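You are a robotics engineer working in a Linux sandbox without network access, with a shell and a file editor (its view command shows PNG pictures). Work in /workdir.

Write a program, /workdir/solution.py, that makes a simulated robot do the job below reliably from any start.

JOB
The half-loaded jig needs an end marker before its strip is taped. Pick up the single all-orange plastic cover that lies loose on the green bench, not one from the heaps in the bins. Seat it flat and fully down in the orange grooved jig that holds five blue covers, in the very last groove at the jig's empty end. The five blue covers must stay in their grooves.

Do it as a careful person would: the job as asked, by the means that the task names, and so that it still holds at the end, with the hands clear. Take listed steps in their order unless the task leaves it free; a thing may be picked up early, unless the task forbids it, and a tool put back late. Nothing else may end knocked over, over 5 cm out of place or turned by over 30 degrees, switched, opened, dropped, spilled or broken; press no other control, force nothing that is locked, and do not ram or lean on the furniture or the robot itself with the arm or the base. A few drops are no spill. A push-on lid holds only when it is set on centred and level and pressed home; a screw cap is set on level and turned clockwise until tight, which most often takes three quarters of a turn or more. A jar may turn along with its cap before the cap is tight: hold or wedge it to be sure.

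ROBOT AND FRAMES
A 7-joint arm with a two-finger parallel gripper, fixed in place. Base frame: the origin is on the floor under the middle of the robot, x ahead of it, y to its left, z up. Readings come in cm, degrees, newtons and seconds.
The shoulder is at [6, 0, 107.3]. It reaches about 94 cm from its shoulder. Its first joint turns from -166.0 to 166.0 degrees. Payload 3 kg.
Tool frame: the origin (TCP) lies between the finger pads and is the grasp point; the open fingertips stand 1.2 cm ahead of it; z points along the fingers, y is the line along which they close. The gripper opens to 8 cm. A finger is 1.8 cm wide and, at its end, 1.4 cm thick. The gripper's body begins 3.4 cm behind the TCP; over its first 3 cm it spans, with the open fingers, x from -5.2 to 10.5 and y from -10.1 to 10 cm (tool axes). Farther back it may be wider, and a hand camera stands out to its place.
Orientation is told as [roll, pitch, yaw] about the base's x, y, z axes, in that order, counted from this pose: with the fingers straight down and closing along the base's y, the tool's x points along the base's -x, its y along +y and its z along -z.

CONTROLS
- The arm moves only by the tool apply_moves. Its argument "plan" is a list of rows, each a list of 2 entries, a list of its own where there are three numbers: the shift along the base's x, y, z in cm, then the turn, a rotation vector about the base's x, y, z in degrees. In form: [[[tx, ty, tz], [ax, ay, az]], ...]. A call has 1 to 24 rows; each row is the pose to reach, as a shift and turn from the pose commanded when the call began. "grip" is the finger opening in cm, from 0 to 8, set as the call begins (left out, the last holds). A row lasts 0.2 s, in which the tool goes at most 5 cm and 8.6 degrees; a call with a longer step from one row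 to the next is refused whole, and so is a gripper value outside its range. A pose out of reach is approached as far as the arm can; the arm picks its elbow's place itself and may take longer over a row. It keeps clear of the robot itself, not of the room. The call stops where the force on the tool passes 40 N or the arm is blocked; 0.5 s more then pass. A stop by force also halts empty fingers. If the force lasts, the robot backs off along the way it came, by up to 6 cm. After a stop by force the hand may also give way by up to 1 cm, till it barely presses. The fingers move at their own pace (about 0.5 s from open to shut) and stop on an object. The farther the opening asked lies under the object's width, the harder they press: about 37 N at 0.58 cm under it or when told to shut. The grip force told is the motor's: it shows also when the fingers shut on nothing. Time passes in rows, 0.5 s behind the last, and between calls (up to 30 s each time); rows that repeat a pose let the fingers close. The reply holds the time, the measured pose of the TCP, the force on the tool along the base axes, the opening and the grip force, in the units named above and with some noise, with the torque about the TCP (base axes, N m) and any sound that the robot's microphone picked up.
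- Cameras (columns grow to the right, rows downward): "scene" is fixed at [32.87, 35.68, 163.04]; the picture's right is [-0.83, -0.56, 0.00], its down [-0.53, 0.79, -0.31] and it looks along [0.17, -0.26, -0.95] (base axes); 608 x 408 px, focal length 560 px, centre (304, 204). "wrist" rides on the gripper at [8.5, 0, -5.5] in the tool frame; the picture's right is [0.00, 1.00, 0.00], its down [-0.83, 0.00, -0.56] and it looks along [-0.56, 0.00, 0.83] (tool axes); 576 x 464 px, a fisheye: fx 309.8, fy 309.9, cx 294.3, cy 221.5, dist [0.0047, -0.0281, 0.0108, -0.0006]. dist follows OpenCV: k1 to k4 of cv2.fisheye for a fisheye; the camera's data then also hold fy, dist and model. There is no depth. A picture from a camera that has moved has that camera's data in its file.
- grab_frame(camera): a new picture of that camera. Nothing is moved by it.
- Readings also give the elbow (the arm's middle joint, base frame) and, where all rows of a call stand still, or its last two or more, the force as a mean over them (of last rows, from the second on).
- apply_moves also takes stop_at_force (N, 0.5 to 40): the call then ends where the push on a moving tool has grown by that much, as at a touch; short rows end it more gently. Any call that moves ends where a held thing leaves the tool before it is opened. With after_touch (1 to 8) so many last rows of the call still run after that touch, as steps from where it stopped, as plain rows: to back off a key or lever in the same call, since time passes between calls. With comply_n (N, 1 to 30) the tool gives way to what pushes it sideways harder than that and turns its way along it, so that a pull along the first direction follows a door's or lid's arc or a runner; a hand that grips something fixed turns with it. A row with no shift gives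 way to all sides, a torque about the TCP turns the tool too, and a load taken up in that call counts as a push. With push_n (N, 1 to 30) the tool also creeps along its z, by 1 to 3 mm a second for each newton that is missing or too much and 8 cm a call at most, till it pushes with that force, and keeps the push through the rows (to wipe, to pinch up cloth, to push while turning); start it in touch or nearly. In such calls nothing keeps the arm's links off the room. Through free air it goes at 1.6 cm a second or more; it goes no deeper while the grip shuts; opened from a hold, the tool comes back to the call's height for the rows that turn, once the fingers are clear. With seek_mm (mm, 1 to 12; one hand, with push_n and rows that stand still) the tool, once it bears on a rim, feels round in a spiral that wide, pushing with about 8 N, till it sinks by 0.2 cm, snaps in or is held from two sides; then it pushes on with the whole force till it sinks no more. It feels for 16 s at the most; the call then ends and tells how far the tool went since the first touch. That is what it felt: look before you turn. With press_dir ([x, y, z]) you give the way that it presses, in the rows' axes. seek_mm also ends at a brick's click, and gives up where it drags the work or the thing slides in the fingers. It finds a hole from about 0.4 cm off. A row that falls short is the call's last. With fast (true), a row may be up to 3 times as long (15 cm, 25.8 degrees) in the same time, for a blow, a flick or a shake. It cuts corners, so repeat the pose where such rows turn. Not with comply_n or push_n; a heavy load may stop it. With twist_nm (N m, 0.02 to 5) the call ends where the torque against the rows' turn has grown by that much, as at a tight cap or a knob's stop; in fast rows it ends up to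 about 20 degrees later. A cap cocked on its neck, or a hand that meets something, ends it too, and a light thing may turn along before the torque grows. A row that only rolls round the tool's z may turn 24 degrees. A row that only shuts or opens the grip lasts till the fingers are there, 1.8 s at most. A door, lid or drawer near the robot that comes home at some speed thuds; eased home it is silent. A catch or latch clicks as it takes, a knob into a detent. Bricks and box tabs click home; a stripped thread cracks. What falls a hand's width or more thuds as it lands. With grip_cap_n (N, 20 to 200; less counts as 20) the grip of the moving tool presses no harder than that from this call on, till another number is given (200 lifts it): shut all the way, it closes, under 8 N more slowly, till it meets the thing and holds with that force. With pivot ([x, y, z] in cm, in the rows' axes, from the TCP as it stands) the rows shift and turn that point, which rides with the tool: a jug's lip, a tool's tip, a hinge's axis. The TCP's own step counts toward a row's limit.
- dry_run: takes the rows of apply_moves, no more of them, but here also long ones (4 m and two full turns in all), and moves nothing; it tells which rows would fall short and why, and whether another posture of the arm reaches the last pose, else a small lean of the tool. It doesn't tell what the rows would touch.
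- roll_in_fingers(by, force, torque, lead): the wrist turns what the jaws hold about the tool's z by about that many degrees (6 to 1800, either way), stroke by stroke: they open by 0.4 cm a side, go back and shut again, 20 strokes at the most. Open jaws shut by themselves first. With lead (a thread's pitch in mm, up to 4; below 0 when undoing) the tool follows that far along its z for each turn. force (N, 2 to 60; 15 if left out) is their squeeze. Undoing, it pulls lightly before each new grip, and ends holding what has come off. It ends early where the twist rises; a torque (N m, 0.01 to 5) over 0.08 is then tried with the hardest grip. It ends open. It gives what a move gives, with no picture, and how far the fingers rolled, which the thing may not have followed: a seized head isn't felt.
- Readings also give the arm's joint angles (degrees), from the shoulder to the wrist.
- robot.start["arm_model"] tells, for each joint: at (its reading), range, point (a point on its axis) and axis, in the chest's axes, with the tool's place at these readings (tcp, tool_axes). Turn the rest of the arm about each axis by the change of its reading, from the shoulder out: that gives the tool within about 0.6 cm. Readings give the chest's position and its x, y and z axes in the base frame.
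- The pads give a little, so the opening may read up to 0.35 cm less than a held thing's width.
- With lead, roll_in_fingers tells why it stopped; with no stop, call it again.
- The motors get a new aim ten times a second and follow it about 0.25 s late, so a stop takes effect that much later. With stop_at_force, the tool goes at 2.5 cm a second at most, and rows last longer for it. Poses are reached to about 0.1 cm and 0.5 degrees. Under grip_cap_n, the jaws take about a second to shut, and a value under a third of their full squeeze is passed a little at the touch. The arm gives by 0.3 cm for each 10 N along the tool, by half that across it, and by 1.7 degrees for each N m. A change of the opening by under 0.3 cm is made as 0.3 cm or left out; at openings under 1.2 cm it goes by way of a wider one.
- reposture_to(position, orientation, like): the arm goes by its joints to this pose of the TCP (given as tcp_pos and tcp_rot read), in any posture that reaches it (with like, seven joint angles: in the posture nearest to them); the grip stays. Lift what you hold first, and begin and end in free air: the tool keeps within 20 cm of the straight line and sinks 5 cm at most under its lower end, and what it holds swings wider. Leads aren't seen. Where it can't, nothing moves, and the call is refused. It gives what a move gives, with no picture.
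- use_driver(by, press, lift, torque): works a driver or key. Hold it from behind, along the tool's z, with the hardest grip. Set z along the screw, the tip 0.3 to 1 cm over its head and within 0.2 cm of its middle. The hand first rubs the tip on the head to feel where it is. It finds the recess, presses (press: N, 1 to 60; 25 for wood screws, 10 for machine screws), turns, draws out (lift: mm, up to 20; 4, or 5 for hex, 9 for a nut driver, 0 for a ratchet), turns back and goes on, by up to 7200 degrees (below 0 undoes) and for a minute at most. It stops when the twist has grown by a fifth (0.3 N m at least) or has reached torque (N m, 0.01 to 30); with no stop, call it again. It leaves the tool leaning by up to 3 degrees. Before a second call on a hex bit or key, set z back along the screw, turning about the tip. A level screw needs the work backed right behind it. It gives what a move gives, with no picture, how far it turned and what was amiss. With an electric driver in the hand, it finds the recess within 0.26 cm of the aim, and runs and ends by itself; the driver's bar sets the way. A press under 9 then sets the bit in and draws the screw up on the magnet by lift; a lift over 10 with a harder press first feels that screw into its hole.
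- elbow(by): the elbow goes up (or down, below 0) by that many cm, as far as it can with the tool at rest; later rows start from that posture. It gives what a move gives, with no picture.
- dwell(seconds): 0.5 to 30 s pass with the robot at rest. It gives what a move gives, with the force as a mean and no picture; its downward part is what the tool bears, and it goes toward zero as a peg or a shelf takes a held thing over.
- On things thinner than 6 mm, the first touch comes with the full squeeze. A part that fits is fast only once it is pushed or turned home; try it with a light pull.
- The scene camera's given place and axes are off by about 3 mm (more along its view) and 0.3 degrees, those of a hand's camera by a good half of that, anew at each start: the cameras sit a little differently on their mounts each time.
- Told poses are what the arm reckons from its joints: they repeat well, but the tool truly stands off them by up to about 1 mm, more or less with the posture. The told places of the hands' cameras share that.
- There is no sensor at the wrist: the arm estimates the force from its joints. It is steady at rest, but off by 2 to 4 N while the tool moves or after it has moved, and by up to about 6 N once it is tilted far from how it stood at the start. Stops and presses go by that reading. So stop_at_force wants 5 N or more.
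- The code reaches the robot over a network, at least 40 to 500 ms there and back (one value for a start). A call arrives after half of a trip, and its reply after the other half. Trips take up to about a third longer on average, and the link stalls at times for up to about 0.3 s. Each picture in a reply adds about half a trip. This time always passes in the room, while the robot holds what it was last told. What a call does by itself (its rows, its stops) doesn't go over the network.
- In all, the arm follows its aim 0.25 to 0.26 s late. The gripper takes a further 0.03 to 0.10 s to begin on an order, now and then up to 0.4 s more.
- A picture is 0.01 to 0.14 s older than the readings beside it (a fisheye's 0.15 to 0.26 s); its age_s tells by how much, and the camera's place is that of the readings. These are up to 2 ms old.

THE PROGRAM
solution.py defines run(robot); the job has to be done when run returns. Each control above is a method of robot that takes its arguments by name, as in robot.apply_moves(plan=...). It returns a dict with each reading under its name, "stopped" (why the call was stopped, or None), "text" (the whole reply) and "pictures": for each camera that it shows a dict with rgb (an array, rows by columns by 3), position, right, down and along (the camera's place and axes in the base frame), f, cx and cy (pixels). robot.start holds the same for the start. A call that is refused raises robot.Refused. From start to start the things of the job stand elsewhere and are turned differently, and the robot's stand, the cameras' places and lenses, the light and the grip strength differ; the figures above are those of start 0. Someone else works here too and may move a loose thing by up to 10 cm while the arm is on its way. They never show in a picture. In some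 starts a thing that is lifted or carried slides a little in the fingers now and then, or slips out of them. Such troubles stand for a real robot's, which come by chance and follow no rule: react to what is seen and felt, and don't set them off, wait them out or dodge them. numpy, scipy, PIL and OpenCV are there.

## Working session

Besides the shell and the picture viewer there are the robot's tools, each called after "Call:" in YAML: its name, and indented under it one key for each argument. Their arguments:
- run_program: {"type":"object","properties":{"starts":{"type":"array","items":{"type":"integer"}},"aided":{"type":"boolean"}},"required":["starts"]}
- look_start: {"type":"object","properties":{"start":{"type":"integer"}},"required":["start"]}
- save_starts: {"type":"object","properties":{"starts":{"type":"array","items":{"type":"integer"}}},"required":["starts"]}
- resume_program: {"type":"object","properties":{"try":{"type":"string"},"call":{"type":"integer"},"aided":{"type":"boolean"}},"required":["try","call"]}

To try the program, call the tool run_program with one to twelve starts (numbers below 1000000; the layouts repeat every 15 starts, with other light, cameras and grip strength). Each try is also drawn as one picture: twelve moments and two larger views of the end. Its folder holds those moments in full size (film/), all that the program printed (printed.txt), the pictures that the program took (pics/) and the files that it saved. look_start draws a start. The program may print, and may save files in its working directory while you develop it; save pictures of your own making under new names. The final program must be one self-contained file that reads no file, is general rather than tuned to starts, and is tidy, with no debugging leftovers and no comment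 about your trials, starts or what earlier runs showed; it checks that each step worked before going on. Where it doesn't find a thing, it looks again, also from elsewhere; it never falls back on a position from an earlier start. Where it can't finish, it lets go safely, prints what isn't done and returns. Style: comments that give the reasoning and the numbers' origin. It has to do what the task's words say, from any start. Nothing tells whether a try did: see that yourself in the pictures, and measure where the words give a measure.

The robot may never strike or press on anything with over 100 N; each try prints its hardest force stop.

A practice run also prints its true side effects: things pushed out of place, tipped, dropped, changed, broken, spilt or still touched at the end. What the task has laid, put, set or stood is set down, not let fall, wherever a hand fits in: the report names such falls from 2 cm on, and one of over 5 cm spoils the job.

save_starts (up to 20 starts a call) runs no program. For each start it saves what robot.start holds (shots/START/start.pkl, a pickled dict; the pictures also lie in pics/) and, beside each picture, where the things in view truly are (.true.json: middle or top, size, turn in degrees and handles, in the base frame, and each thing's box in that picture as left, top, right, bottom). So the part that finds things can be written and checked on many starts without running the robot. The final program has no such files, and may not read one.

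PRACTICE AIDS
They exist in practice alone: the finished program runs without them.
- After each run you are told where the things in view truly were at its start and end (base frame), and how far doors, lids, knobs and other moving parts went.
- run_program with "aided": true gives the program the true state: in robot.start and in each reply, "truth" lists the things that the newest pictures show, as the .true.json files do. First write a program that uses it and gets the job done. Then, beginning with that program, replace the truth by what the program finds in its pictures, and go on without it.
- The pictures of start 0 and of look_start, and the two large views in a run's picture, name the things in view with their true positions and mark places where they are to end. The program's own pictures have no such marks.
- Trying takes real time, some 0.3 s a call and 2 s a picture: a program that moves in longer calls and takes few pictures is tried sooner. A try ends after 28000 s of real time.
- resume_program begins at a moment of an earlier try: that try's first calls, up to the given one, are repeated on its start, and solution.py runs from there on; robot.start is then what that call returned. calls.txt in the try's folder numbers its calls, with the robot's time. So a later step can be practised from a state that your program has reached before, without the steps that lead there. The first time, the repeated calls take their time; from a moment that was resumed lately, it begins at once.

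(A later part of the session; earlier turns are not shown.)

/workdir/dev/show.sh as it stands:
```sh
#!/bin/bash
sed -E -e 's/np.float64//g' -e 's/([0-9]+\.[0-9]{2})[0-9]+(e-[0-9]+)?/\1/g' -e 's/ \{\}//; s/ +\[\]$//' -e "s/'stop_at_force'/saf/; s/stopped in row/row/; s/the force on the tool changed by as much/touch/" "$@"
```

```bash
cd /workdir; grep -E "^RES|left the" runs/025_start0/log.txt | cut -c1-160; sed -n 25,60p runs/025_start0/log.txt | bash dev/show.sh | cut -c1-140
```

```text
  [15] t=26 [64.05, 7.01, 80.19] [-0.4, 49.9, 99.6] F [0.7, -1.0, 0.4] w 0.0 27.0 {} stopped in row 12: the held thing left the tool; the command []
RES -35 68 0 z 77.51 77.48 False w 6.04 0.0 tilt 0 held 0 [76.0, 76.5] -> 0 [-0.7 -4.7] -68
  [31] t=57 [64.01, 7.02, 80.58] [-0.1, 68.1, 99.8] F [-0.7, -1.2, -0.5] w 0.0 19.7 {} stopped in row 15: the held thing left the tool; the command []
RES -35 68 0 z 77.51 79.13 False w 6.04 0.0 tilt 0 held 180 [0.0, 0.5] -> 180 [  0.1 -17.3] 59
RES grip failed -35 None 0.0 0.0
RES grip failed -35 None 0.0 0.0
RES grip failed -35 None 0.0 0.0
RES grip failed -35 None 0.0 0.0
  [24] look wrist T [63.3, 2.3, 76.2] y122 t0 z[76.0, 76.5] rel(9.9,-34.7)
  [25] t=41 [63.33, 2.3, 83.02] [0.5, -34.9, 31.8] F [1.2, -1.6, -0.1] w 7.6 0.1 {'grip': 7.6}
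  [26] t=43 [63.33, 2.25, 78.34] [0.5, -34.9, 31.8] F [-0.5, -3.6, 0.9] w 7.6 0.0 {saf: 8}
  [27] t=48 [63.32, 2.32, 77.51] [0.1, -35.0, 32.1] F [0.5, -1.8, 0.8] w 7.6 0.1 {saf: 6.0} row 20: touch
  [28] t=50 [63.32, 2.32, 77.51] [0.1, -35.0, 32.1] F [0.6, -1.6, 0.1] w 6.04 37.6 {'grip': 0}
  [29] t=51 [63.27, 2.3, 78.49] [0.1, -35.0, 32.1] F [0.4, 0.2, 0.5] w 6.04 37.2
  [30] t=54 [63.94, 6.93, 78.46] [0.1, -34.9, 99.7] F [-0.6, 0.5, -0.8] w 6.04 37.1
  [31] t=57 [64.01, 7.02, 80.58] [-0.1, 68.1, 99.8] F [-0.7, -1.2, -0.5] w 0.0 19.7 row 15: the held thing left the tool; the command
  [32] look wrist T [62.3, -10.7, 0.5] y-22 t176 z[0.0, 0.9] rel(6.7,-47.3)
  [33] t=60 [64.0, 6.99, 79.13] [0.0, 67.9, 99.9] F [-0.4, -2.3, -1.6] w 0.0 28.4 {saf: 6} row 12: touch  ['heard: thud']
  [34] look wrist T [64.1, -10.3, 0.2] y-111 t180 z[0.0, 0.5] rel(8.5,-47.2)
  [35] t=62 [64.01, 7.0, 79.13] [0.0, 67.9, 100.0] F [0.0, -1.8, -2.1] w 7.6 0.0 {'grip': 7.6}
  [36] t=63 [64.01, 7.0, 82.02] [0.0, 67.9, 100.0] F [-1.9, -0.3, -0.3] w 7.6 0.2
  [37] t=66 [63.98, 6.95, 83.02] [0.0, 0.1, 99.9] F [-1.8, 0.4, -0.9] w 7.6 0.0
  [38] look wrist T [64.1, -10.3, 0.2] y-111 t180 z[0.0, 0.5] rel(8.5,-47.2)
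RES -35 68 0 z 77.51 79.13 False w 6.04 0.0 tilt 0 held 180 [0.0, 0.5] -> 180 [  0.1 -17.3] 59
  [39] t=67 [63.97, 6.95, 83.0] [0.0, 0.2, 99.9] F [-1.7, 0.0, -0.9] w 7.6 0.1
  [40] look wrist T [64.1, -10.3, 0.2] y-111 t180 z[0.0, 0.5] rel(8.5,-47.2)
  [41] t=70 [64.06, -10.37, 82.95] [0.0, -35.0, 158.9] F [-0.8, 3.4, -1.8] w 7.6 0.0 {'grip': 7.6}
  [42] t=73 [64.06, -10.34, 78.38] [0.0, -35.0, 158.8] F [-1.3, 4.2, -2.1] w 7.6 0.2 {saf: 8}
  [43] t=78 [64.07, -10.34, 77.06] [0.0, -35.0, 158.8] F [-0.9, 4.0, -1.7] w 7.6 0.0 {saf: 6.0}
  [44] t=79 [64.1, -10.33, 76.98] [0.0, -35.0, 158.8] F [-1.9, 3.6, -0.7] w 7.6 0.0 {saf: 6.0}
  [45] t=81 [64.1, -10.33, 76.98] [0.0, -34.9, 158.8] F [-1.8, 3.6, -0.7] w 0.0 27.6 {'grip': 0}
  [46] t=82 [64.07, -10.35, 78.45] [0.0, -35.0, 158.8] F [-1.1, 2.5, -2.2] w 0.0 27.4
RES grip failed -35 None 0.0 0.0
  [47] t=85 [64.06, -10.35, 78.44] [0.0, -35.0, 158.8] F [-1.1, 2.7, -2.2] w 7.6 0.1 {'grip': 7.6}
  [48] t=86 [64.08, -10.32, 82.93] [-0.2, 0.0, 158.9] F [0.6, -0.3, -1.3] w 7.6 0.0
  [49] look wrist T [64.1, -10.3, 0.2] y-111 t180 z[0.0, 0.5] rel(8.5,-47.2)
  [50] t=88 [64.1, -10.36, 83.04] [0.1, -34.6, 158.9] F [-1.8, 2.8, -3.4] w 7.6 0.1 {'grip': 7.6}
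  [51] t=91 [64.1, -10.34, 78.37] [0.1, -34.6, 158.9] F [-0.8, 3.5, -0.9] w 7.6 0.0 {saf: 8}
  [52] t=96 [64.05, -10.3, 77.16] [0.1, -34.6, 158.9] F [-1.5, 2.4, -2.1] w 7.6 0.1 {saf: 6.0}
  [53] t=97 [64.07, -10.31, 77.04] [0.1, -34.6, 158.9] F [-1.4, 1.5, -1.9] w 7.6 0.0 {saf: 6.0}
  [54] t=99 [64.07, -10.31, 77.04] [0.1, -34.6, 158.9] F [-1.2, 1.7, -1.8] w 0.0 28.5 {'grip': 0}
  [55] t=101 [64.1, -10.33, 78.49] [0.1, -34.6, 158.9] F [-0.7, 4.3, -2.8] w 0.0 28.2
RES grip failed -35 None 0.0 0.0
  [56] t=102 [64.1, -10.35, 78.48] [0.1, -34.6, 158.9] F [-0.7, 4.0, -2.7] w 7.6 0.0 {'grip': 7.6}
```

```bash
cd /workdir; wc -l src/*.py; cat src/10_head.py; cat src/25_room.py; cat src/30_hand.py
```

```text
   49 src/10_head.py
  424 src/20_vision.py
  100 src/25_room.py
  106 src/30_hand.py
  440 src/40_job.py
 1119 total
"""Seat the loose orange cover in the last groove of the half-loaded jig.

The jig and the cover are found by colour and size in top views made from the camera
pictures. The cover is taken by its two ends, since a pinch across its boat-shaped
width rolls it over, and is carried low. Over the jig, cover and groove are measured in
one and the same wrist picture, so that the camera's mounting error cancels. Heights
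that matter are felt by a light touch. Whatever goes amiss, the cover is sought anew
and the next step is chosen from how it lies.

Units: cm, degrees, newtons. A yaw is a turn about the base's z.
"""
from dataclasses import dataclass, replace
from functools import cached_property

import cv2
import numpy as np
from scipy.ndimage import gaussian_filter1d
from scipy.optimize import least_squares
from scipy.spatial.transform import Rotation

# The parts and the workplace, as measured.
BENCH_Z = 76.0          # nominal; refined from the jig's apparent size and by touch
COVER_L, COVER_W, COVER_H = 6.2, 1.3, 0.5
COVER_RIM = 0.38        # flat on top and boat-shaped below: widest this far above its keel
JIG_L, JIG_W, JIG_H = 16.8, 7.2, 1.6
GROOVE_DEPTH, PITCH = 0.3, 1.48
GROOVES = (np.arange(10) - 4.5) * PITCH   # along the jig, from the blue end to the empty one
BLUE_COUNT = 5
BIN_H = 7.5

# The hand, from its data sheet.
TIP = 1.2               # the fingertips stand this far ahead of the TCP
FINGER_W, FINGER_T = 1.8, 1.4
SHOULDER = np.array([6.0, 0.0])
REACH = 79.0            # of the 94 cm, what is left at bench height with the fingers down

# Heights of the fingertips over the bench.
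CARRY_H = 4.3           # the body passes 0.7 cm over a bin's rim, and a slip falls under 5 cm
HOVER_H = 11.0          # the fingers too are well over the bins
SURVEY_H = 25.0         # the wrist camera takes in jig, cover and bin together

# Openings of the fingers.
ENDS_OPEN = 7.6         # 0.7 cm to spare at each end of the cover
GROOVE_OPEN = 7.0       # the fingertips still stand on the jig's 7.2 cm top
PINCH_OPEN = 4.0        # across it, with 1.3 cm to spare for a cover that is hard to see

ATTEMPTS = 24


# ---------------------------------------------------------------- room for the hand

# The hand from below as a cross of discs, (along, across) its yaw: the body lies across
# (10.1 cm each way), the camera (10.5) and the box opposite (5.2) along.
BODY_RADIUS = 2.2
BODY = np.vstack([lattice(0, 0, -8.0, 8.0, 2.0), lattice(-8.6, 3.3, 0, 0, 2.0)])
FINGER_RADIUS = np.hypot(FINGER_W, FINGER_T) / 2


class Site:
    """What stands in the hand's way: the bins for its body, the jig for its fingers."""

    def __init__(self, jig):
        self.jig = jig
        self.centre = jig.xy
        self.rims = self.bare = False

    def update(self, scene, wrist, fingertips):
        """Take in two pictures of one moment, the wrist's from well above the bins.

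        Blue is mapped at the height of a bin's rim. What is really lower falls elsewhere
        in each picture, and so is wiped out by the other one.
        """
        bench = self.jig.z - JIG_H
        far, near = (TopView(view, self.centre, bench + BIN_H, 45.0, 0.3) for view in (scene, wrist))
        rows, columns = np.indices(wrist.r.shape)
        # The wrist camera sees freely above the fingers and within 55 degrees of its axis.
        field = ((rows < wrist.project(fingertips)[1] - 10)
                 & (np.hypot(columns - wrist.cam["cx"], rows - wrist.cam["cy"]) < 0.95 * wrist.cam["f"]))
        seen = far.mask(scene.bin_blue) | near.mask(wrist.bin_blue & wrist.lit_blue)
        empty = far.mask(scene.green) | near.mask(field) & ~near.grown(near.mask(wrist.blue), 0.3)
        empty |= box_distance(self.jig, JIG_L + 5, JIG_W + 5, near.xy) < 0   # its blue covers
        self.rims = (self.rims | seen) & ~empty
        solid = np.any(near.blobs(near.closed(self.rims, 0.6), 6.0, np.inf) + [np.zeros_like(seen)], axis=0)
        self.grid = near
        self.from_rim = cv2.distanceTransform((~solid).astype(np.uint8), cv2.DIST_L2, 5) * near.cell
        floor = TopView(wrist, self.centre, bench, 45.0, 0.3)
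        self.bare |= floor.mask(wrist.green) | TopView(scene, self.centre, bench, 45.0, 0.3).mask(scene.green)

    def rim_distance(self, points):
        return self.grid.at(self.from_rim, points)

    def blue_distance(self, points):
        middle = Pose(*self.jig.world([GROOVES[BLUE_COUNT // 2], 0]), self.jig.yaw)
        return box_distance(middle, BLUE_COUNT * PITCH, COVER_L, points)

    def jig_distance(self, points):
        return box_distance(self.jig, JIG_L, JIG_W, points)

    def on_jig(self, cover):
        return cover.z > self.jig.z - GROOVE_DEPTH

    def finger_room(self, hand, opening, on_jig):
        """Gap between the fingers and the jig, or the blue covers if they work on its top."""
        offset = (opening + FINGER_T) / 2
        fingers = hand.world([[0, -offset], [0, offset]])
        return (self.blue_distance(fingers) if on_jig else self.jig_distance(fingers)).min() - FINGER_RADIUS

    def room(self, hand, opening, on_jig):
        """The least gap that the lowered hand has in this pose, its reach counted as a wall."""
        outward = (hand.xy - SHOULDER) / np.linalg.norm(hand.xy - SHOULDER)
        # A lean (slope) takes the wrist, 21 cm above the TCP, away from the camera's side.
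        reach = REACH - 21 * np.sin(np.radians(hand.slope)) * heading(hand.yaw) @ outward
        return min(self.rim_distance(hand.world(BODY)).min() - BODY_RADIUS,
                   self.finger_room(hand, opening, on_jig),
                   reach - np.linalg.norm(hand.xy - SHOULDER))

    def is_open_place(self, cover, on_jig):
        """Whether the cover could lie there well clear of other things."""
        if on_jig:
            along, across = self.jig.local(cover.xy)
            outline = cover.world(COVER_OUTLINE[:, :2])
            return along < GROOVES[-1] and abs(across) < 1.6 and self.blue_distance(outline).min() > 0.5
        return self.grid.at(self.bare, cover.world(lattice(-5.5, 5.5, -2.0, 2.0, 1.0))).mean() > 0.95

    def open_place(self, near, yaw):
        """The nearest spot on the bench with room for a grip along or across this yaw; or None."""
        for shift in sorted(lattice(-30, 30, -30, 30, 2.0), key=np.linalg.norm):
            poses = [Pose(*(near + shift), 0, yaw + turn) for turn in (0, 90)]
            if all(self.is_open_place(pose, False) and self.room(pose, ENDS_OPEN, False) > 2.0 for pose in poses):
                return near + shift
        return None

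    def way_point(self, start, goal):
        """The corner of the shortest carry over the bench that spares bins and blue covers."""
        corners = (start + goal) / 2 + lattice(-16, 16, -16, 16, 1.0)[:, None]
        share = np.linspace(0, 1, 20)[:, None]
        # Closing bridges the jig and the lamps' glare, and leaves the bench's edge.
        off_bench = self.grid.grown(~self.grid.closed(self.bare, 5.0), COVER_L / 2)
        cost = 0
        for end in (start, goal):
            points = corners + share * (end - corners)
            # At the rim's height the open fingers span 5.5 cm each way.
            too_near = 30 * np.maximum(6.3 - self.rim_distance(points), 0)
            too_near += 3 * np.maximum(COVER_L / 2 - self.blue_distance(points), 0)
            too_near += 5 * self.grid.at(off_bench, points)
            cost += np.linalg.norm(corners[:, 0] - end, axis=1) * (1 + too_near.mean(1))
        return corners[cost.argmin(), 0]


# ---------------------------------------------------------------- the arm

class Hand:
    """Moves in absolute poses, light touches, the grip and the cameras."""

    def __init__(self, robot):
        self.robot = robot
        self.state = robot.start
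        self.roll_range = robot.start["arm_model"]["range"][6]
        self.gains = {name: white_balance(picture) for name, picture in robot.start["pictures"].items()}
        # Rows count from the commanded pose, so that is kept here, with the yaw unwrapped.
        self.position = np.array(self.state["tcp_pos"], float)
        self.angles = np.array(self.state["tcp_rot"], float)

    @property
    def yaw(self):
        return self.angles[2]

    @property
    def measured(self):
        return np.array(self.state["tcp_pos"], float)

    @property
    def opening(self):
        return self.state["width"]

    @property
    def gripping(self):
        """The motor's force shows also when shut on nothing; the cover is 0.5 cm at its thinnest."""
        return self.state["gripper_force"] > 5 and self.opening > 0.2

    def look(self, camera="wrist"):
        picture = self.robot.grab_frame(camera=camera)["pictures"][camera]
        return View(picture, self.gains[camera])

    def reachable_yaw(self, xy, yaw):
        """This yaw give or take full turns, as the last joint can hold it at xy; or None.

        With the fingers down, that joint reads the arm's bearing less the yaw.
        """
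        def bearing(point):
            return np.degrees(np.arctan2(*(point[:2] - SHOULDER)[::-1]))

        joint = self.state["joint angles"][6] + wrap(bearing(xy) - bearing(self.position))
        nearest = self.yaw + wrap(yaw - self.yaw)
        for option in (nearest, nearest - 360, nearest + 360):
            if self.roll_range[0] + 12 < joint - (option - self.yaw) < self.roll_range[1] - 12:
                return option
        return None

    def move(self, position, yaw=None, pitch=0.0, step=4.0, **options):
        """Go there on a straight line, `step` cm to a row. False if it did not get there."""
        start = np.concatenate([self.position, self.angles])
        goal = np.concatenate([position, [0.0, pitch, self.yaw if yaw is None else yaw]])
        span = goal - start
        # The limits are 5 cm and 8.6 degrees to a row, and 24 rows to a call.
        count = int(np.ceil(max(np.linalg.norm(span[:3]) / step, np.linalg.norm(span[3:]) / 7.5, 1)))
        poses = [start + span * (i + 1) / count for i in range(count)]
        poses.append(goal)   # a row at rest, so that a picture taken next is sharp and current
        for first in range(0, len(poses), 22):
            chunk = poses[first:first + 22]
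            back = Rotation.from_euler("xyz", self.angles, degrees=True).inv()
            plan = [[(pose[:3] - self.position).tolist(),
                     (Rotation.from_euler("xyz", pose[3:], degrees=True) * back).as_rotvec(degrees=True).tolist()]
                    for pose in chunk]
            self.state = self.robot.apply_moves(plan=plan, **options)
            # A pose out of reach ends a call without a stop being told.
            if self.state["stopped"] or np.linalg.norm(self.measured - chunk[-1][:3]) > 0.8:
                self.adopt_stop(span[:3])
                return False
            self.position, self.angles = chunk[-1][:3], chunk[-1][3:]
        return True

    def adopt_stop(self, way):
        """After a stop the commanded pose is the measured one, or its foot on the rows' line."""
        if "row's line" in (self.state["stopped"] or "") and way.any():
            self.position = self.position + way * ((self.measured - self.position) @ way) / (way @ way)
        else:
            self.position = self.measured
        turn = np.array(self.state["tcp_rot"], float)
        self.angles = self.angles + wrap(turn - self.angles)

    def to_height(self, z, **options):
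        return self.move(np.append(self.position[:2], z), pitch=self.angles[1], **options)

    def feel_down(self, lowest):
        """Sink at 3 mm/s until something is touched. Gives the TCP's height there, or None."""
        # 6 N lies just above the 2 to 4 N by which the force reading errs in motion.
        if self.to_height(lowest, step=0.06, stop_at_force=6.0):
            return None
        return self.measured[2]

    def wipe(self, xy):
        """From a touch, bear down with about 3 N and slide there, then lift off."""
        # The arm gives 0.3 cm for 10 N. Faster than 0.7 cm/s the fingertips skid.
        self.to_height(self.position[2] - 0.1)
        self.move(np.append(xy, self.position[2]), pitch=self.angles[1], step=0.13)
        self.to_height(self.position[2] + 2.0, step=1.0)

    def grip(self, opening):
        """Set the fingers and give them the 0.5 s stroke and up to 0.5 s of delay."""
        self.state = self.robot.apply_moves(plan=[[[0, 0, 0], [0, 0, 0]]] * 4, grip=opening)
        if self.state["stopped"]:
            self.adopt_stop(np.zeros(3))
```

```bash
cd /workdir; cat src/40_job.py
```

```text
# ---------------------------------------------------------------- the job

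class Unfinished(Exception):
    """The job cannot go on."""


class Job:
    def __init__(self, robot):
        self.hand = Hand(robot)
        self.bench = BENCH_Z
        self.site = None
        self.cover = None       # where it was last known to be
        self.tumbled = False    # it has fallen or sat badly, so it may be upside down
        self.face_down = False
        self.blocked = False    # the hand met something on its way down to it
        self.felt = False       # a press has just told where it is
        self.clearings = 0      # tries in a row to get it out of a tight spot

    @property
    def jig(self):
        return self.site.jig

    # ------------------------------------------------------------ getting about

    def level(self, height):
        """The TCP's z when the fingertips are this high over the bench."""
        return self.bench + TIP + height

    def at(self, xy, height):
        return np.append(xy[:2], self.level(height))

    def rise(self, height):
        if self.hand.position[2] < self.level(height) - 0.1:
            self.hand.to_height(self.level(height))

    def travel(self, xy, height, yaw, pitch=0.0, **options):
        """Take the empty hand there over the bins."""
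        self.rise(HOVER_H)
        arrived = self.hand.move(self.at(xy, max(height, HOVER_H)), yaw, pitch, **options)
        return arrived and (height >= HOVER_H or self.hand.to_height(self.level(height)))

    def jig_yaw(self, xy):
        """The yaw along the jig, if possible with the camera toward its blue end."""
        options = (self.hand.reachable_yaw(xy, self.jig.yaw + turn) for turn in (0, 180))
        return next(yaw for yaw in options if yaw is not None)

    def holds(self):
        """The opening reads up to 0.35 cm under the cover's length."""
        return abs(self.hand.opening - COVER_L) < 0.6

    # ------------------------------------------------------------ looking

    def survey(self, xy):
        """Look down on a place with both cameras, and bring the map of the bins up to date."""
        self.travel(xy, SURVEY_H, self.jig_yaw(xy), grip=8.0)
        wrist, scene = self.hand.look(), self.hand.look("scene")
        self.site.update(scene, wrist, self.hand.measured - [0, 0, TIP])
        return wrist, scene

    def survey_jig(self):
        return self.survey(self.jig.world([3.0, 0])[:2])[0]

    def find_jig(self):
        """Find the jig, moving the arm about if it is in the way, and measure it from above."""
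        hand = self.hand
        scene = hand.look("scene")
        centre = scene.position + scene.axes[2] * (self.bench - scene.position[2]) / scene.axes[2][2]
        for offset in (None, (0, 0), (-8, 18), (-8, -18), (-22, 0), (12, 0)):
            if offset is not None:
                self.travel(centre[:2] + offset, SURVEY_H, hand.yaw)
                scene = hand.look("scene")
            self.cover = self.cover or find_cover_on_bench(scene, centre, self.bench)
            jig = find_jig(scene, centre, self.bench) or find_jig(hand.look(), centre, self.bench)
            if jig is None:
                continue
            self.site = Site(jig)
            jig = find_jig(self.survey_jig(), jig.xy, self.bench, 20.0)
            log('   jig', jig)
            if jig is not None:
                self.site.jig, self.bench = jig, jig.z - JIG_H
                return
        raise Unfinished("the jig with the five blue covers was not found")

    def inspect_jig(self, index=-1):
        """The cover if it is on or against the jig, as seen from low over that groove."""
        spot = groove(self.jig, index).xy
        if np.linalg.norm(self.hand.position[:2] - spot) < 1.0:
            self.hand.move(self.at(self.hand.position, CARRY_H), step=1.0)
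            self.hand.move(self.at(spot, CARRY_H), self.jig_yaw(spot), grip=8.0)
        else:
            self.travel(spot, CARRY_H, self.jig_yaw(spot), grip=8.0)
        view = self.hand.look()
        self.site.jig = refine_jig(view, self.jig, (0.6, 0.3, 0.2)) or self.jig
        cover = find_cover_by_jig(view, self.jig)
        log('   inspect', cover, cover and self.jig.local(cover.xy))
        return cover

    def search_bench(self, xy):
        """The cover if it lies free on the bench, as seen from high over xy.

        A distant sighting counts only once the wrist camera has confirmed it from above.
        """
        for _ in range(2):
            wrist, scene = self.survey(xy)
            cover = find_cover_on_bench(wrist, xy, self.bench, self.jig)
            if cover and np.linalg.norm(cover.xy - xy) < 13:
                return cover
            cover = cover or find_cover_on_bench(scene, xy, self.bench, self.jig)
            if cover is None:
                break
            xy = cover.xy
        return None

    def find_cover(self):
        """Seek the cover where it was last, then on the jig, then all round."""
        last = self.cover.xy if self.cover else self.jig.xy
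        cover = self.search_bench(last) or self.inspect_jig() or self.inspect_jig(BLUE_COUNT)
        for bearing in range(0, 360, 60):
            spot = last + 16 * heading(self.jig.yaw + bearing)
            if cover is None and 35 < np.linalg.norm(spot - SHOULDER) < REACH:
                cover = self.search_bench(spot)
        if cover is None:
            raise Unfinished("the loose orange cover was not found")
        self.cover = cover

    def sight_cover(self):
        """Measure the cover on the bench from close by. Gives the view, or None if it is gone."""
        view = self.hand.look()
        guess = Pose(*self.cover.xy, self.bench + COVER_RIM, self.cover.yaw)
        freedom = (1, 1, 0.05, 8, 1e-3)
        cover = fit_cover(view, guess, freedom)
        if cover is None:
            guess = find_cover_on_bench(view, guess.xy, self.bench, self.jig, 16.0)
            cover = guess and (fit_cover(view, guess, freedom) or guess)
        log('   cover', cover)
        self.cover = cover or self.cover
        return cover and view

    # ------------------------------------------------------------ making room

    def best_grip(self, cover, on_jig, across):
        """The room and the yaw for a grip across the cover, or else by its ends."""
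        axis, opening = (cover.yaw, PINCH_OPEN) if across else (cover.yaw + 90, ENDS_OPEN)
        yaws = [self.hand.reachable_yaw(cover.xy, axis + turn) for turn in (0, 180)]
        grips = [(self.site.room(Pose(*cover.xy, 0, yaw), opening, on_jig), yaw) for yaw in yaws if yaw is not None]
        # With room to spare either way, the smaller turn to the jig's yaw wins.
        return max(grips, key=lambda grip: min(grip[0], 2.0) - abs(wrap(grip[1] - self.jig.yaw)) / 400)

    def plan_drag(self):
        """Where the shut fingers can press on the cover, and the shift to a place with room."""
        site, cover = self.site, self.cover
        on_jig = site.on_jig(cover)
        leans = (0.0, 15.0) if np.linalg.norm(cover.xy - SHOULDER) > REACH - 1 else (0.0,)
        presses = []
        for along, across in lattice(-2.1, 2.1, -0.7, 0.7, 0.7):
            xy = cover.world([along, across])[:2]
            if on_jig and site.jig_distance(xy) > -0.5:
                continue   # a press on an overhang would tip it off
            for lean in leans:
                for yaw in range(0, 360, 10):
                    press = Pose(*xy, 0, self.hand.reachable_yaw(xy, yaw), lean)
                    room = -1 if press.yaw is None else site.room(press, 0, on_jig)
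                    if room > 0:
                        presses.append((min(room, 1.2) - 0.2 * abs(along) - abs(across) - lean / 30, room, press))
        presses = sorted(presses, key=lambda entry: -entry[0])[:40]

        def shifted(pose, shift):
            return replace(pose, x=pose.x + shift[0], y=pose.y + shift[1])

        outline = cover.world(COVER_OUTLINE[:, :2])[:, :2]
        obstacle = site.blue_distance if on_jig else site.jig_distance
        gap = min(obstacle(outline).min(), 0.5)
        for shift in sorted(lattice(-14, 14, -14, 14, 1.0), key=np.linalg.norm):
            goal, way = shifted(cover, shift), np.linspace(0, shift, 9)[1:]
            # No gap may shrink on the way, unless it is ample.
            if (np.linalg.norm(shift) < (1 if on_jig else 3) or not site.is_open_place(goal, on_jig)
                    or self.best_grip(goal, on_jig, self.face_down and not on_jig)[0] < (0.3 if on_jig else 2.0)
                    or min(obstacle(outline + step).min() for step in way) < gap):
                continue
            for _, room, press in presses:
                if all(site.room(shifted(press, step), 0, on_jig) >= min(room, 0.6) for step in way):
                    return press, shift
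        return None

    def drag_clear(self):
        """Draw the cover under the shut fingertips to where it can be gripped, if there is a way."""
        plan = self.plan_drag()
        log('   DRAG', plan)
        if plan is None:
            return False
        (press, shift), hand = plan, self.hand
        # Leaning, the fingertips touch with their rear edge.
        lean = np.radians(press.slope)
        xy = press.xy - (FINGER_W / 2 * np.cos(lean) - TIP * np.sin(lean)) * heading(press.yaw) * (lean > 0)
        clear_h = self.cover.z - self.bench + (1.0 if abs(self.cover.slope) < 5 else 1.8)
        self.travel(xy, HOVER_H, press.yaw, press.slope, grip=0.0)
        # The descent ends short of the bench, so a touch means that the cover is there.
        if hand.to_height(self.level(clear_h), stop_at_force=8.0) and hand.feel_down(self.level(0.15)):
            hand.wipe(xy + shift)
            self.cover = replace(self.cover, x=self.cover.x + shift[0], y=self.cover.y + shift[1])
        return True

    def lift_clear(self):
        """Pinch the cover across its middle and lay it aside, if there is room. It may roll."""
        hand, cover = self.hand, self.cover
        # For a cover that is on the jig or leans on it, the fingertips may land on the jig.
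        raised = self.site.on_jig(cover) or self.site.jig_distance(cover.world([[-3, 0], [3, 0]])).min() < 0.3
        room, yaw = self.best_grip(cover, raised, across=True)
        log('   LIFT', raised, room, yaw)
        if room < -0.5:
            return False
        self.travel(cover.xy, HOVER_H, yaw, grip=PINCH_OPEN)
        if hand.to_height(self.level(JIG_H + 1.0), stop_at_force=8.0) and hand.feel_down(self.level(-0.5)):
            hand.to_height(hand.position[2] + 0.1)   # so that the fingers do not draw the jig along
            hand.grip(0.0)
            self.tumbled = True
        return True

    def make_room(self):
        """Get the cover out of a tight spot. False if there is no way."""
        # A drag keeps it face up, but needs it flat on the bench. What fails is not repeated at once.
        flat = abs(self.cover.slope) < 5 and not self.site.on_jig(self.cover)
        self.clearings += 1
        if flat == (self.clearings % 3 != 0):
            return self.drag_clear() or self.lift_clear()
        return self.lift_clear() or self.drag_clear()

    # ------------------------------------------------------------ picking up

    def come_down(self, yaw, opening):
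        """Straddle the cover on the bench with the fingertips just touching.

        It is looked at anew at each height, since it may be moved meanwhile. Gives the
        last view, or None if the cover is no longer there or something is in the way.
        """
        hand = self.hand
        axis = round(wrap(yaw - self.cover.yaw, 180) / 90) * 90
        self.travel(self.cover.xy, HOVER_H, yaw, grip=opening)
        for height in (CARRY_H, 0.9, 0.0, None):
            planned = self.cover
            view = self.sight_cover()
            turn = wrap(self.cover.yaw + axis - hand.yaw, 180)
            if view is None or np.linalg.norm(self.cover.xy - planned.xy) > 1.2 or abs(turn) > 15:
                log('MOVED')
                return None
            if height is None:
                return view
            free = hand.move(np.append(self.cover.xy, hand.position[2]), hand.yaw + turn, step=1.0)
            if height:
                free = free and hand.to_height(self.level(height), stop_at_force=8.0)
            else:
                touch = hand.feel_down(self.level(-0.8))
                # The bench's height is known to 0.3 cm, and anything lying on it is thicker.
                free = free and touch is not None and touch < self.level(0.45)
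                self.bench = touch - TIP if free else self.bench
            if not free:
                log('BLOCKED')
                self.blocked = True
                return None

    def pick_from_bench(self, yaw):
        view = self.come_down(yaw, ENDS_OPEN)
        if view is None:
            return False
        self.face_down = self.tumbled and shows_keel(view, self.cover)
        return not self.face_down and self.take()

    def pick_from_jig(self, yaw):
        hand = self.hand
        self.travel(self.cover.xy, HOVER_H, yaw, grip=GROOVE_OPEN)
        if not hand.to_height(self.level(JIG_H + 1.2), stop_at_force=8.0):
            self.blocked = True
            return False
        touch = hand.feel_down(self.level(JIG_H - 0.3))
        if touch and self.site.finger_room(Pose(*hand.position, hand.yaw), GROOVE_OPEN, True) < -0.3:
            hand.to_height(touch + 0.2)   # a finger that closed on a blue cover would roll it over
        return self.take()

    def take(self):
        """Shut the fingers and lift. True if the cover came along."""
        self.hand.grip(0.0)
        if self.holds() and self.hand.to_height(self.level(CARRY_H), step=1.0) and self.holds():
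            return True
        self.tumbled = True
        return False

    def turn_over(self, yaw):
        """Pinch the cover off centre till it rolls on its edge; let go, it settles on its keel."""
        hand = self.hand
        if self.come_down(yaw, PINCH_OPEN) is None:
            return
        self.face_down = False   # the next close look or press tells
        for side in (1, -1) * 3:
            hand.move(hand.position + np.append(side * 0.5 * heading(hand.yaw + 90), 0), step=0.5)
            hand.grip(0.0)
            on_edge = hand.opening < (COVER_H + COVER_W) / 2 - 0.2
            hand.grip(PINCH_OPEN)
            if on_edge:
                return

    # ------------------------------------------------------------ setting down

    def carry(self, xy, yaw):
        """Take the held cover there, low and slowly. False if it slipped out."""
        hand = self.hand
        corner = self.site.way_point(hand.position[:2], xy)
        for spot in (corner, xy):
            if not (hand.move(self.at(spot, CARRY_H), yaw, step=1.5) and hand.gripping):
                return False
        return True

    def lay_aside(self):
        """Set the held cover down on the nearest open stretch of the bench."""
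        hand = self.hand
        self.rise(CARRY_H)
        spot = self.site.open_place(hand.position[:2], hand.yaw)
        log('   ASIDE', spot, hand.opening)
        if spot is not None and self.carry(spot, hand.yaw):
            hand.to_height(self.level(0.8), stop_at_force=8.0)
        if hand.gripping:
            hand.feel_down(self.level(-0.5))
            hand.grip(ENDS_OPEN)
        self.cover = Pose(*hand.position[:2], self.bench, hand.yaw + 90)

    def place(self):
        """Lay the held cover in the last groove. Gives the TCP's z with the fingertips on the jig."""
        hand = self.hand
        # From 1 cm past the groove, the jig's end and the cover both show against the bench.
        stage = self.jig.world([GROOVES[-1] + 1.0, 0])[:2]
        if not (self.carry(stage, self.jig_yaw(stage)) and self.holds()):
            return None
        view = hand.look()
        jig = refine_jig(view, self.jig, (1.0, 0.6, 0.3, 0.2))
        log('   jig', jig)
        if jig is None:
            self.lay_aside()
            self.find_jig()
            return None
        self.site.jig = jig
        # The camera's error in height shows in the jig, and is the same for the cover.
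        height = hand.measured[2] - self.level(0) + jig.z - JIG_H + COVER_RIM
        guess = Pose(*hand.measured[:2], height, hand.yaw + 90)
        held = fit_cover(view, guess, (0.5, 0.5, 0.15, 1.0, 1.5))
        log('   held', held, held and guess.local(held.xy), held and held.yaw - guess.yaw)
        if self.tumbled and held and shows_keel(view, held):
            self.face_down = True
            return None
        held = held or guess
        goal = groove(jig)
        yaw = hand.yaw + wrap(goal.yaw - held.yaw, 180)
        xy = Pose(*goal.xy, 0, yaw).world(-Pose(*hand.position, hand.yaw).local(held.xy))
        if not (hand.move(self.at(xy, CARRY_H), yaw, step=1.0)
                and hand.to_height(self.level(JIG_H + 0.7), stop_at_force=8.0) and self.holds()):
            return None
        touch = hand.feel_down(self.level(JIG_H - 0.5))
        if touch is None or not self.holds():
            return None
        hand.grip(GROOVE_OPEN)
        return touch

    def looks_seated(self):
        """False if the cover is seen out of the last groove. In harsh light it may not show."""
        cover = self.inspect_jig()
        if cover is None:
            return True
        goal = groove(self.jig)
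        along, across = np.abs(goal.local(cover.xy))
        # Grooves are 1.48 cm apart, and leave a cover 0.35 cm of play each way.
        return self.site.on_jig(cover) and along < 0.7 and across < 0.4 and abs(wrap(cover.yaw - goal.yaw, 180)) < 6

    def press_home(self, jig_top):
        """Press lightly on the last groove's middle. True if a cover lies fully down in it."""
        hand = self.hand
        hand.move(self.at(groove(self.jig).xy, CARRY_H), grip=0.0)
        hand.to_height(jig_top + 0.9, stop_at_force=8.0)
        top = hand.feel_down(jig_top - 0.3)
        log('   PRESS', jig_top - self.level(0), top and top - jig_top)
        # Fully down, the cover stands 0.2 cm proud; riding on an end 0.35, upside down 0.45.
        proud = 0.0 if top is None else top - jig_top
        self.felt, self.face_down = 0.31 <= proud < 0.65, 0.4 < proud < 0.65
        return 0.09 < proud < 0.31

    def let_go(self):
        """Free the hand without dropping anything, and lift it clear."""
        if self.hand.gripping:
            self.lay_aside()
        self.rise(HOVER_H)

    # ------------------------------------------------------------ the whole

    def attempt(self):
        """Do the step that the cover's place calls for. True once the cover is seated."""
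        if not self.felt:
            self.find_cover()
        on_jig = self.site.on_jig(self.cover)
        turning = self.face_down and not on_jig
        room, yaw = self.best_grip(self.cover, on_jig, across=turning)
        log('ATTEMPT', self.cover, 'on_jig', on_jig, 'room', room, yaw, 'down', self.face_down, 'blocked', self.blocked)
        # The bin stands close by the grooves: there the map's doubt goes to the hand, which feels its way.
        cramped = self.blocked or room < (-1.0 if on_jig else 0.0) or abs(self.cover.slope) > 5
        self.blocked = self.felt = False
        if cramped and self.make_room():
            return False
        if turning:
            self.turn_over(yaw)
            return False
        if not (self.pick_from_jig(yaw) if on_jig else self.pick_from_bench(yaw)) or self.face_down:
            return False
        self.clearings = 0
        jig_top = self.place()
        if jig_top and self.looks_seated() and self.press_home(jig_top) and self.looks_seated():
            return True
        self.tumbled = True
        self.cover = groove(self.jig) if self.felt else Pose(*self.hand.position[:2], self.bench, 0)
        return False

    def do(self):
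        self.find_jig()
        for _ in range(ATTEMPTS):
            if self.attempt():
                break
            self.let_go()
        else:
            raise Unfinished("the orange cover is not seated in the last groove")
        count = blue_covers_in_place(self.survey_jig(), self.jig)
        if count < BLUE_COUNT:
            raise Unfinished(f"only {count} blue covers are seen in their grooves")


def run(robot):
    job = Job(robot)
    try:
        job.do()
        print("Done: the orange cover is seated in the last groove, the five blue ones are in theirs.")
    except (Unfinished, robot.Refused) as why:
        print("Not done:", why)
        try:
            job.let_go()
        except robot.Refused as refusal:
            print("The hand could not be cleared:", refusal)
```

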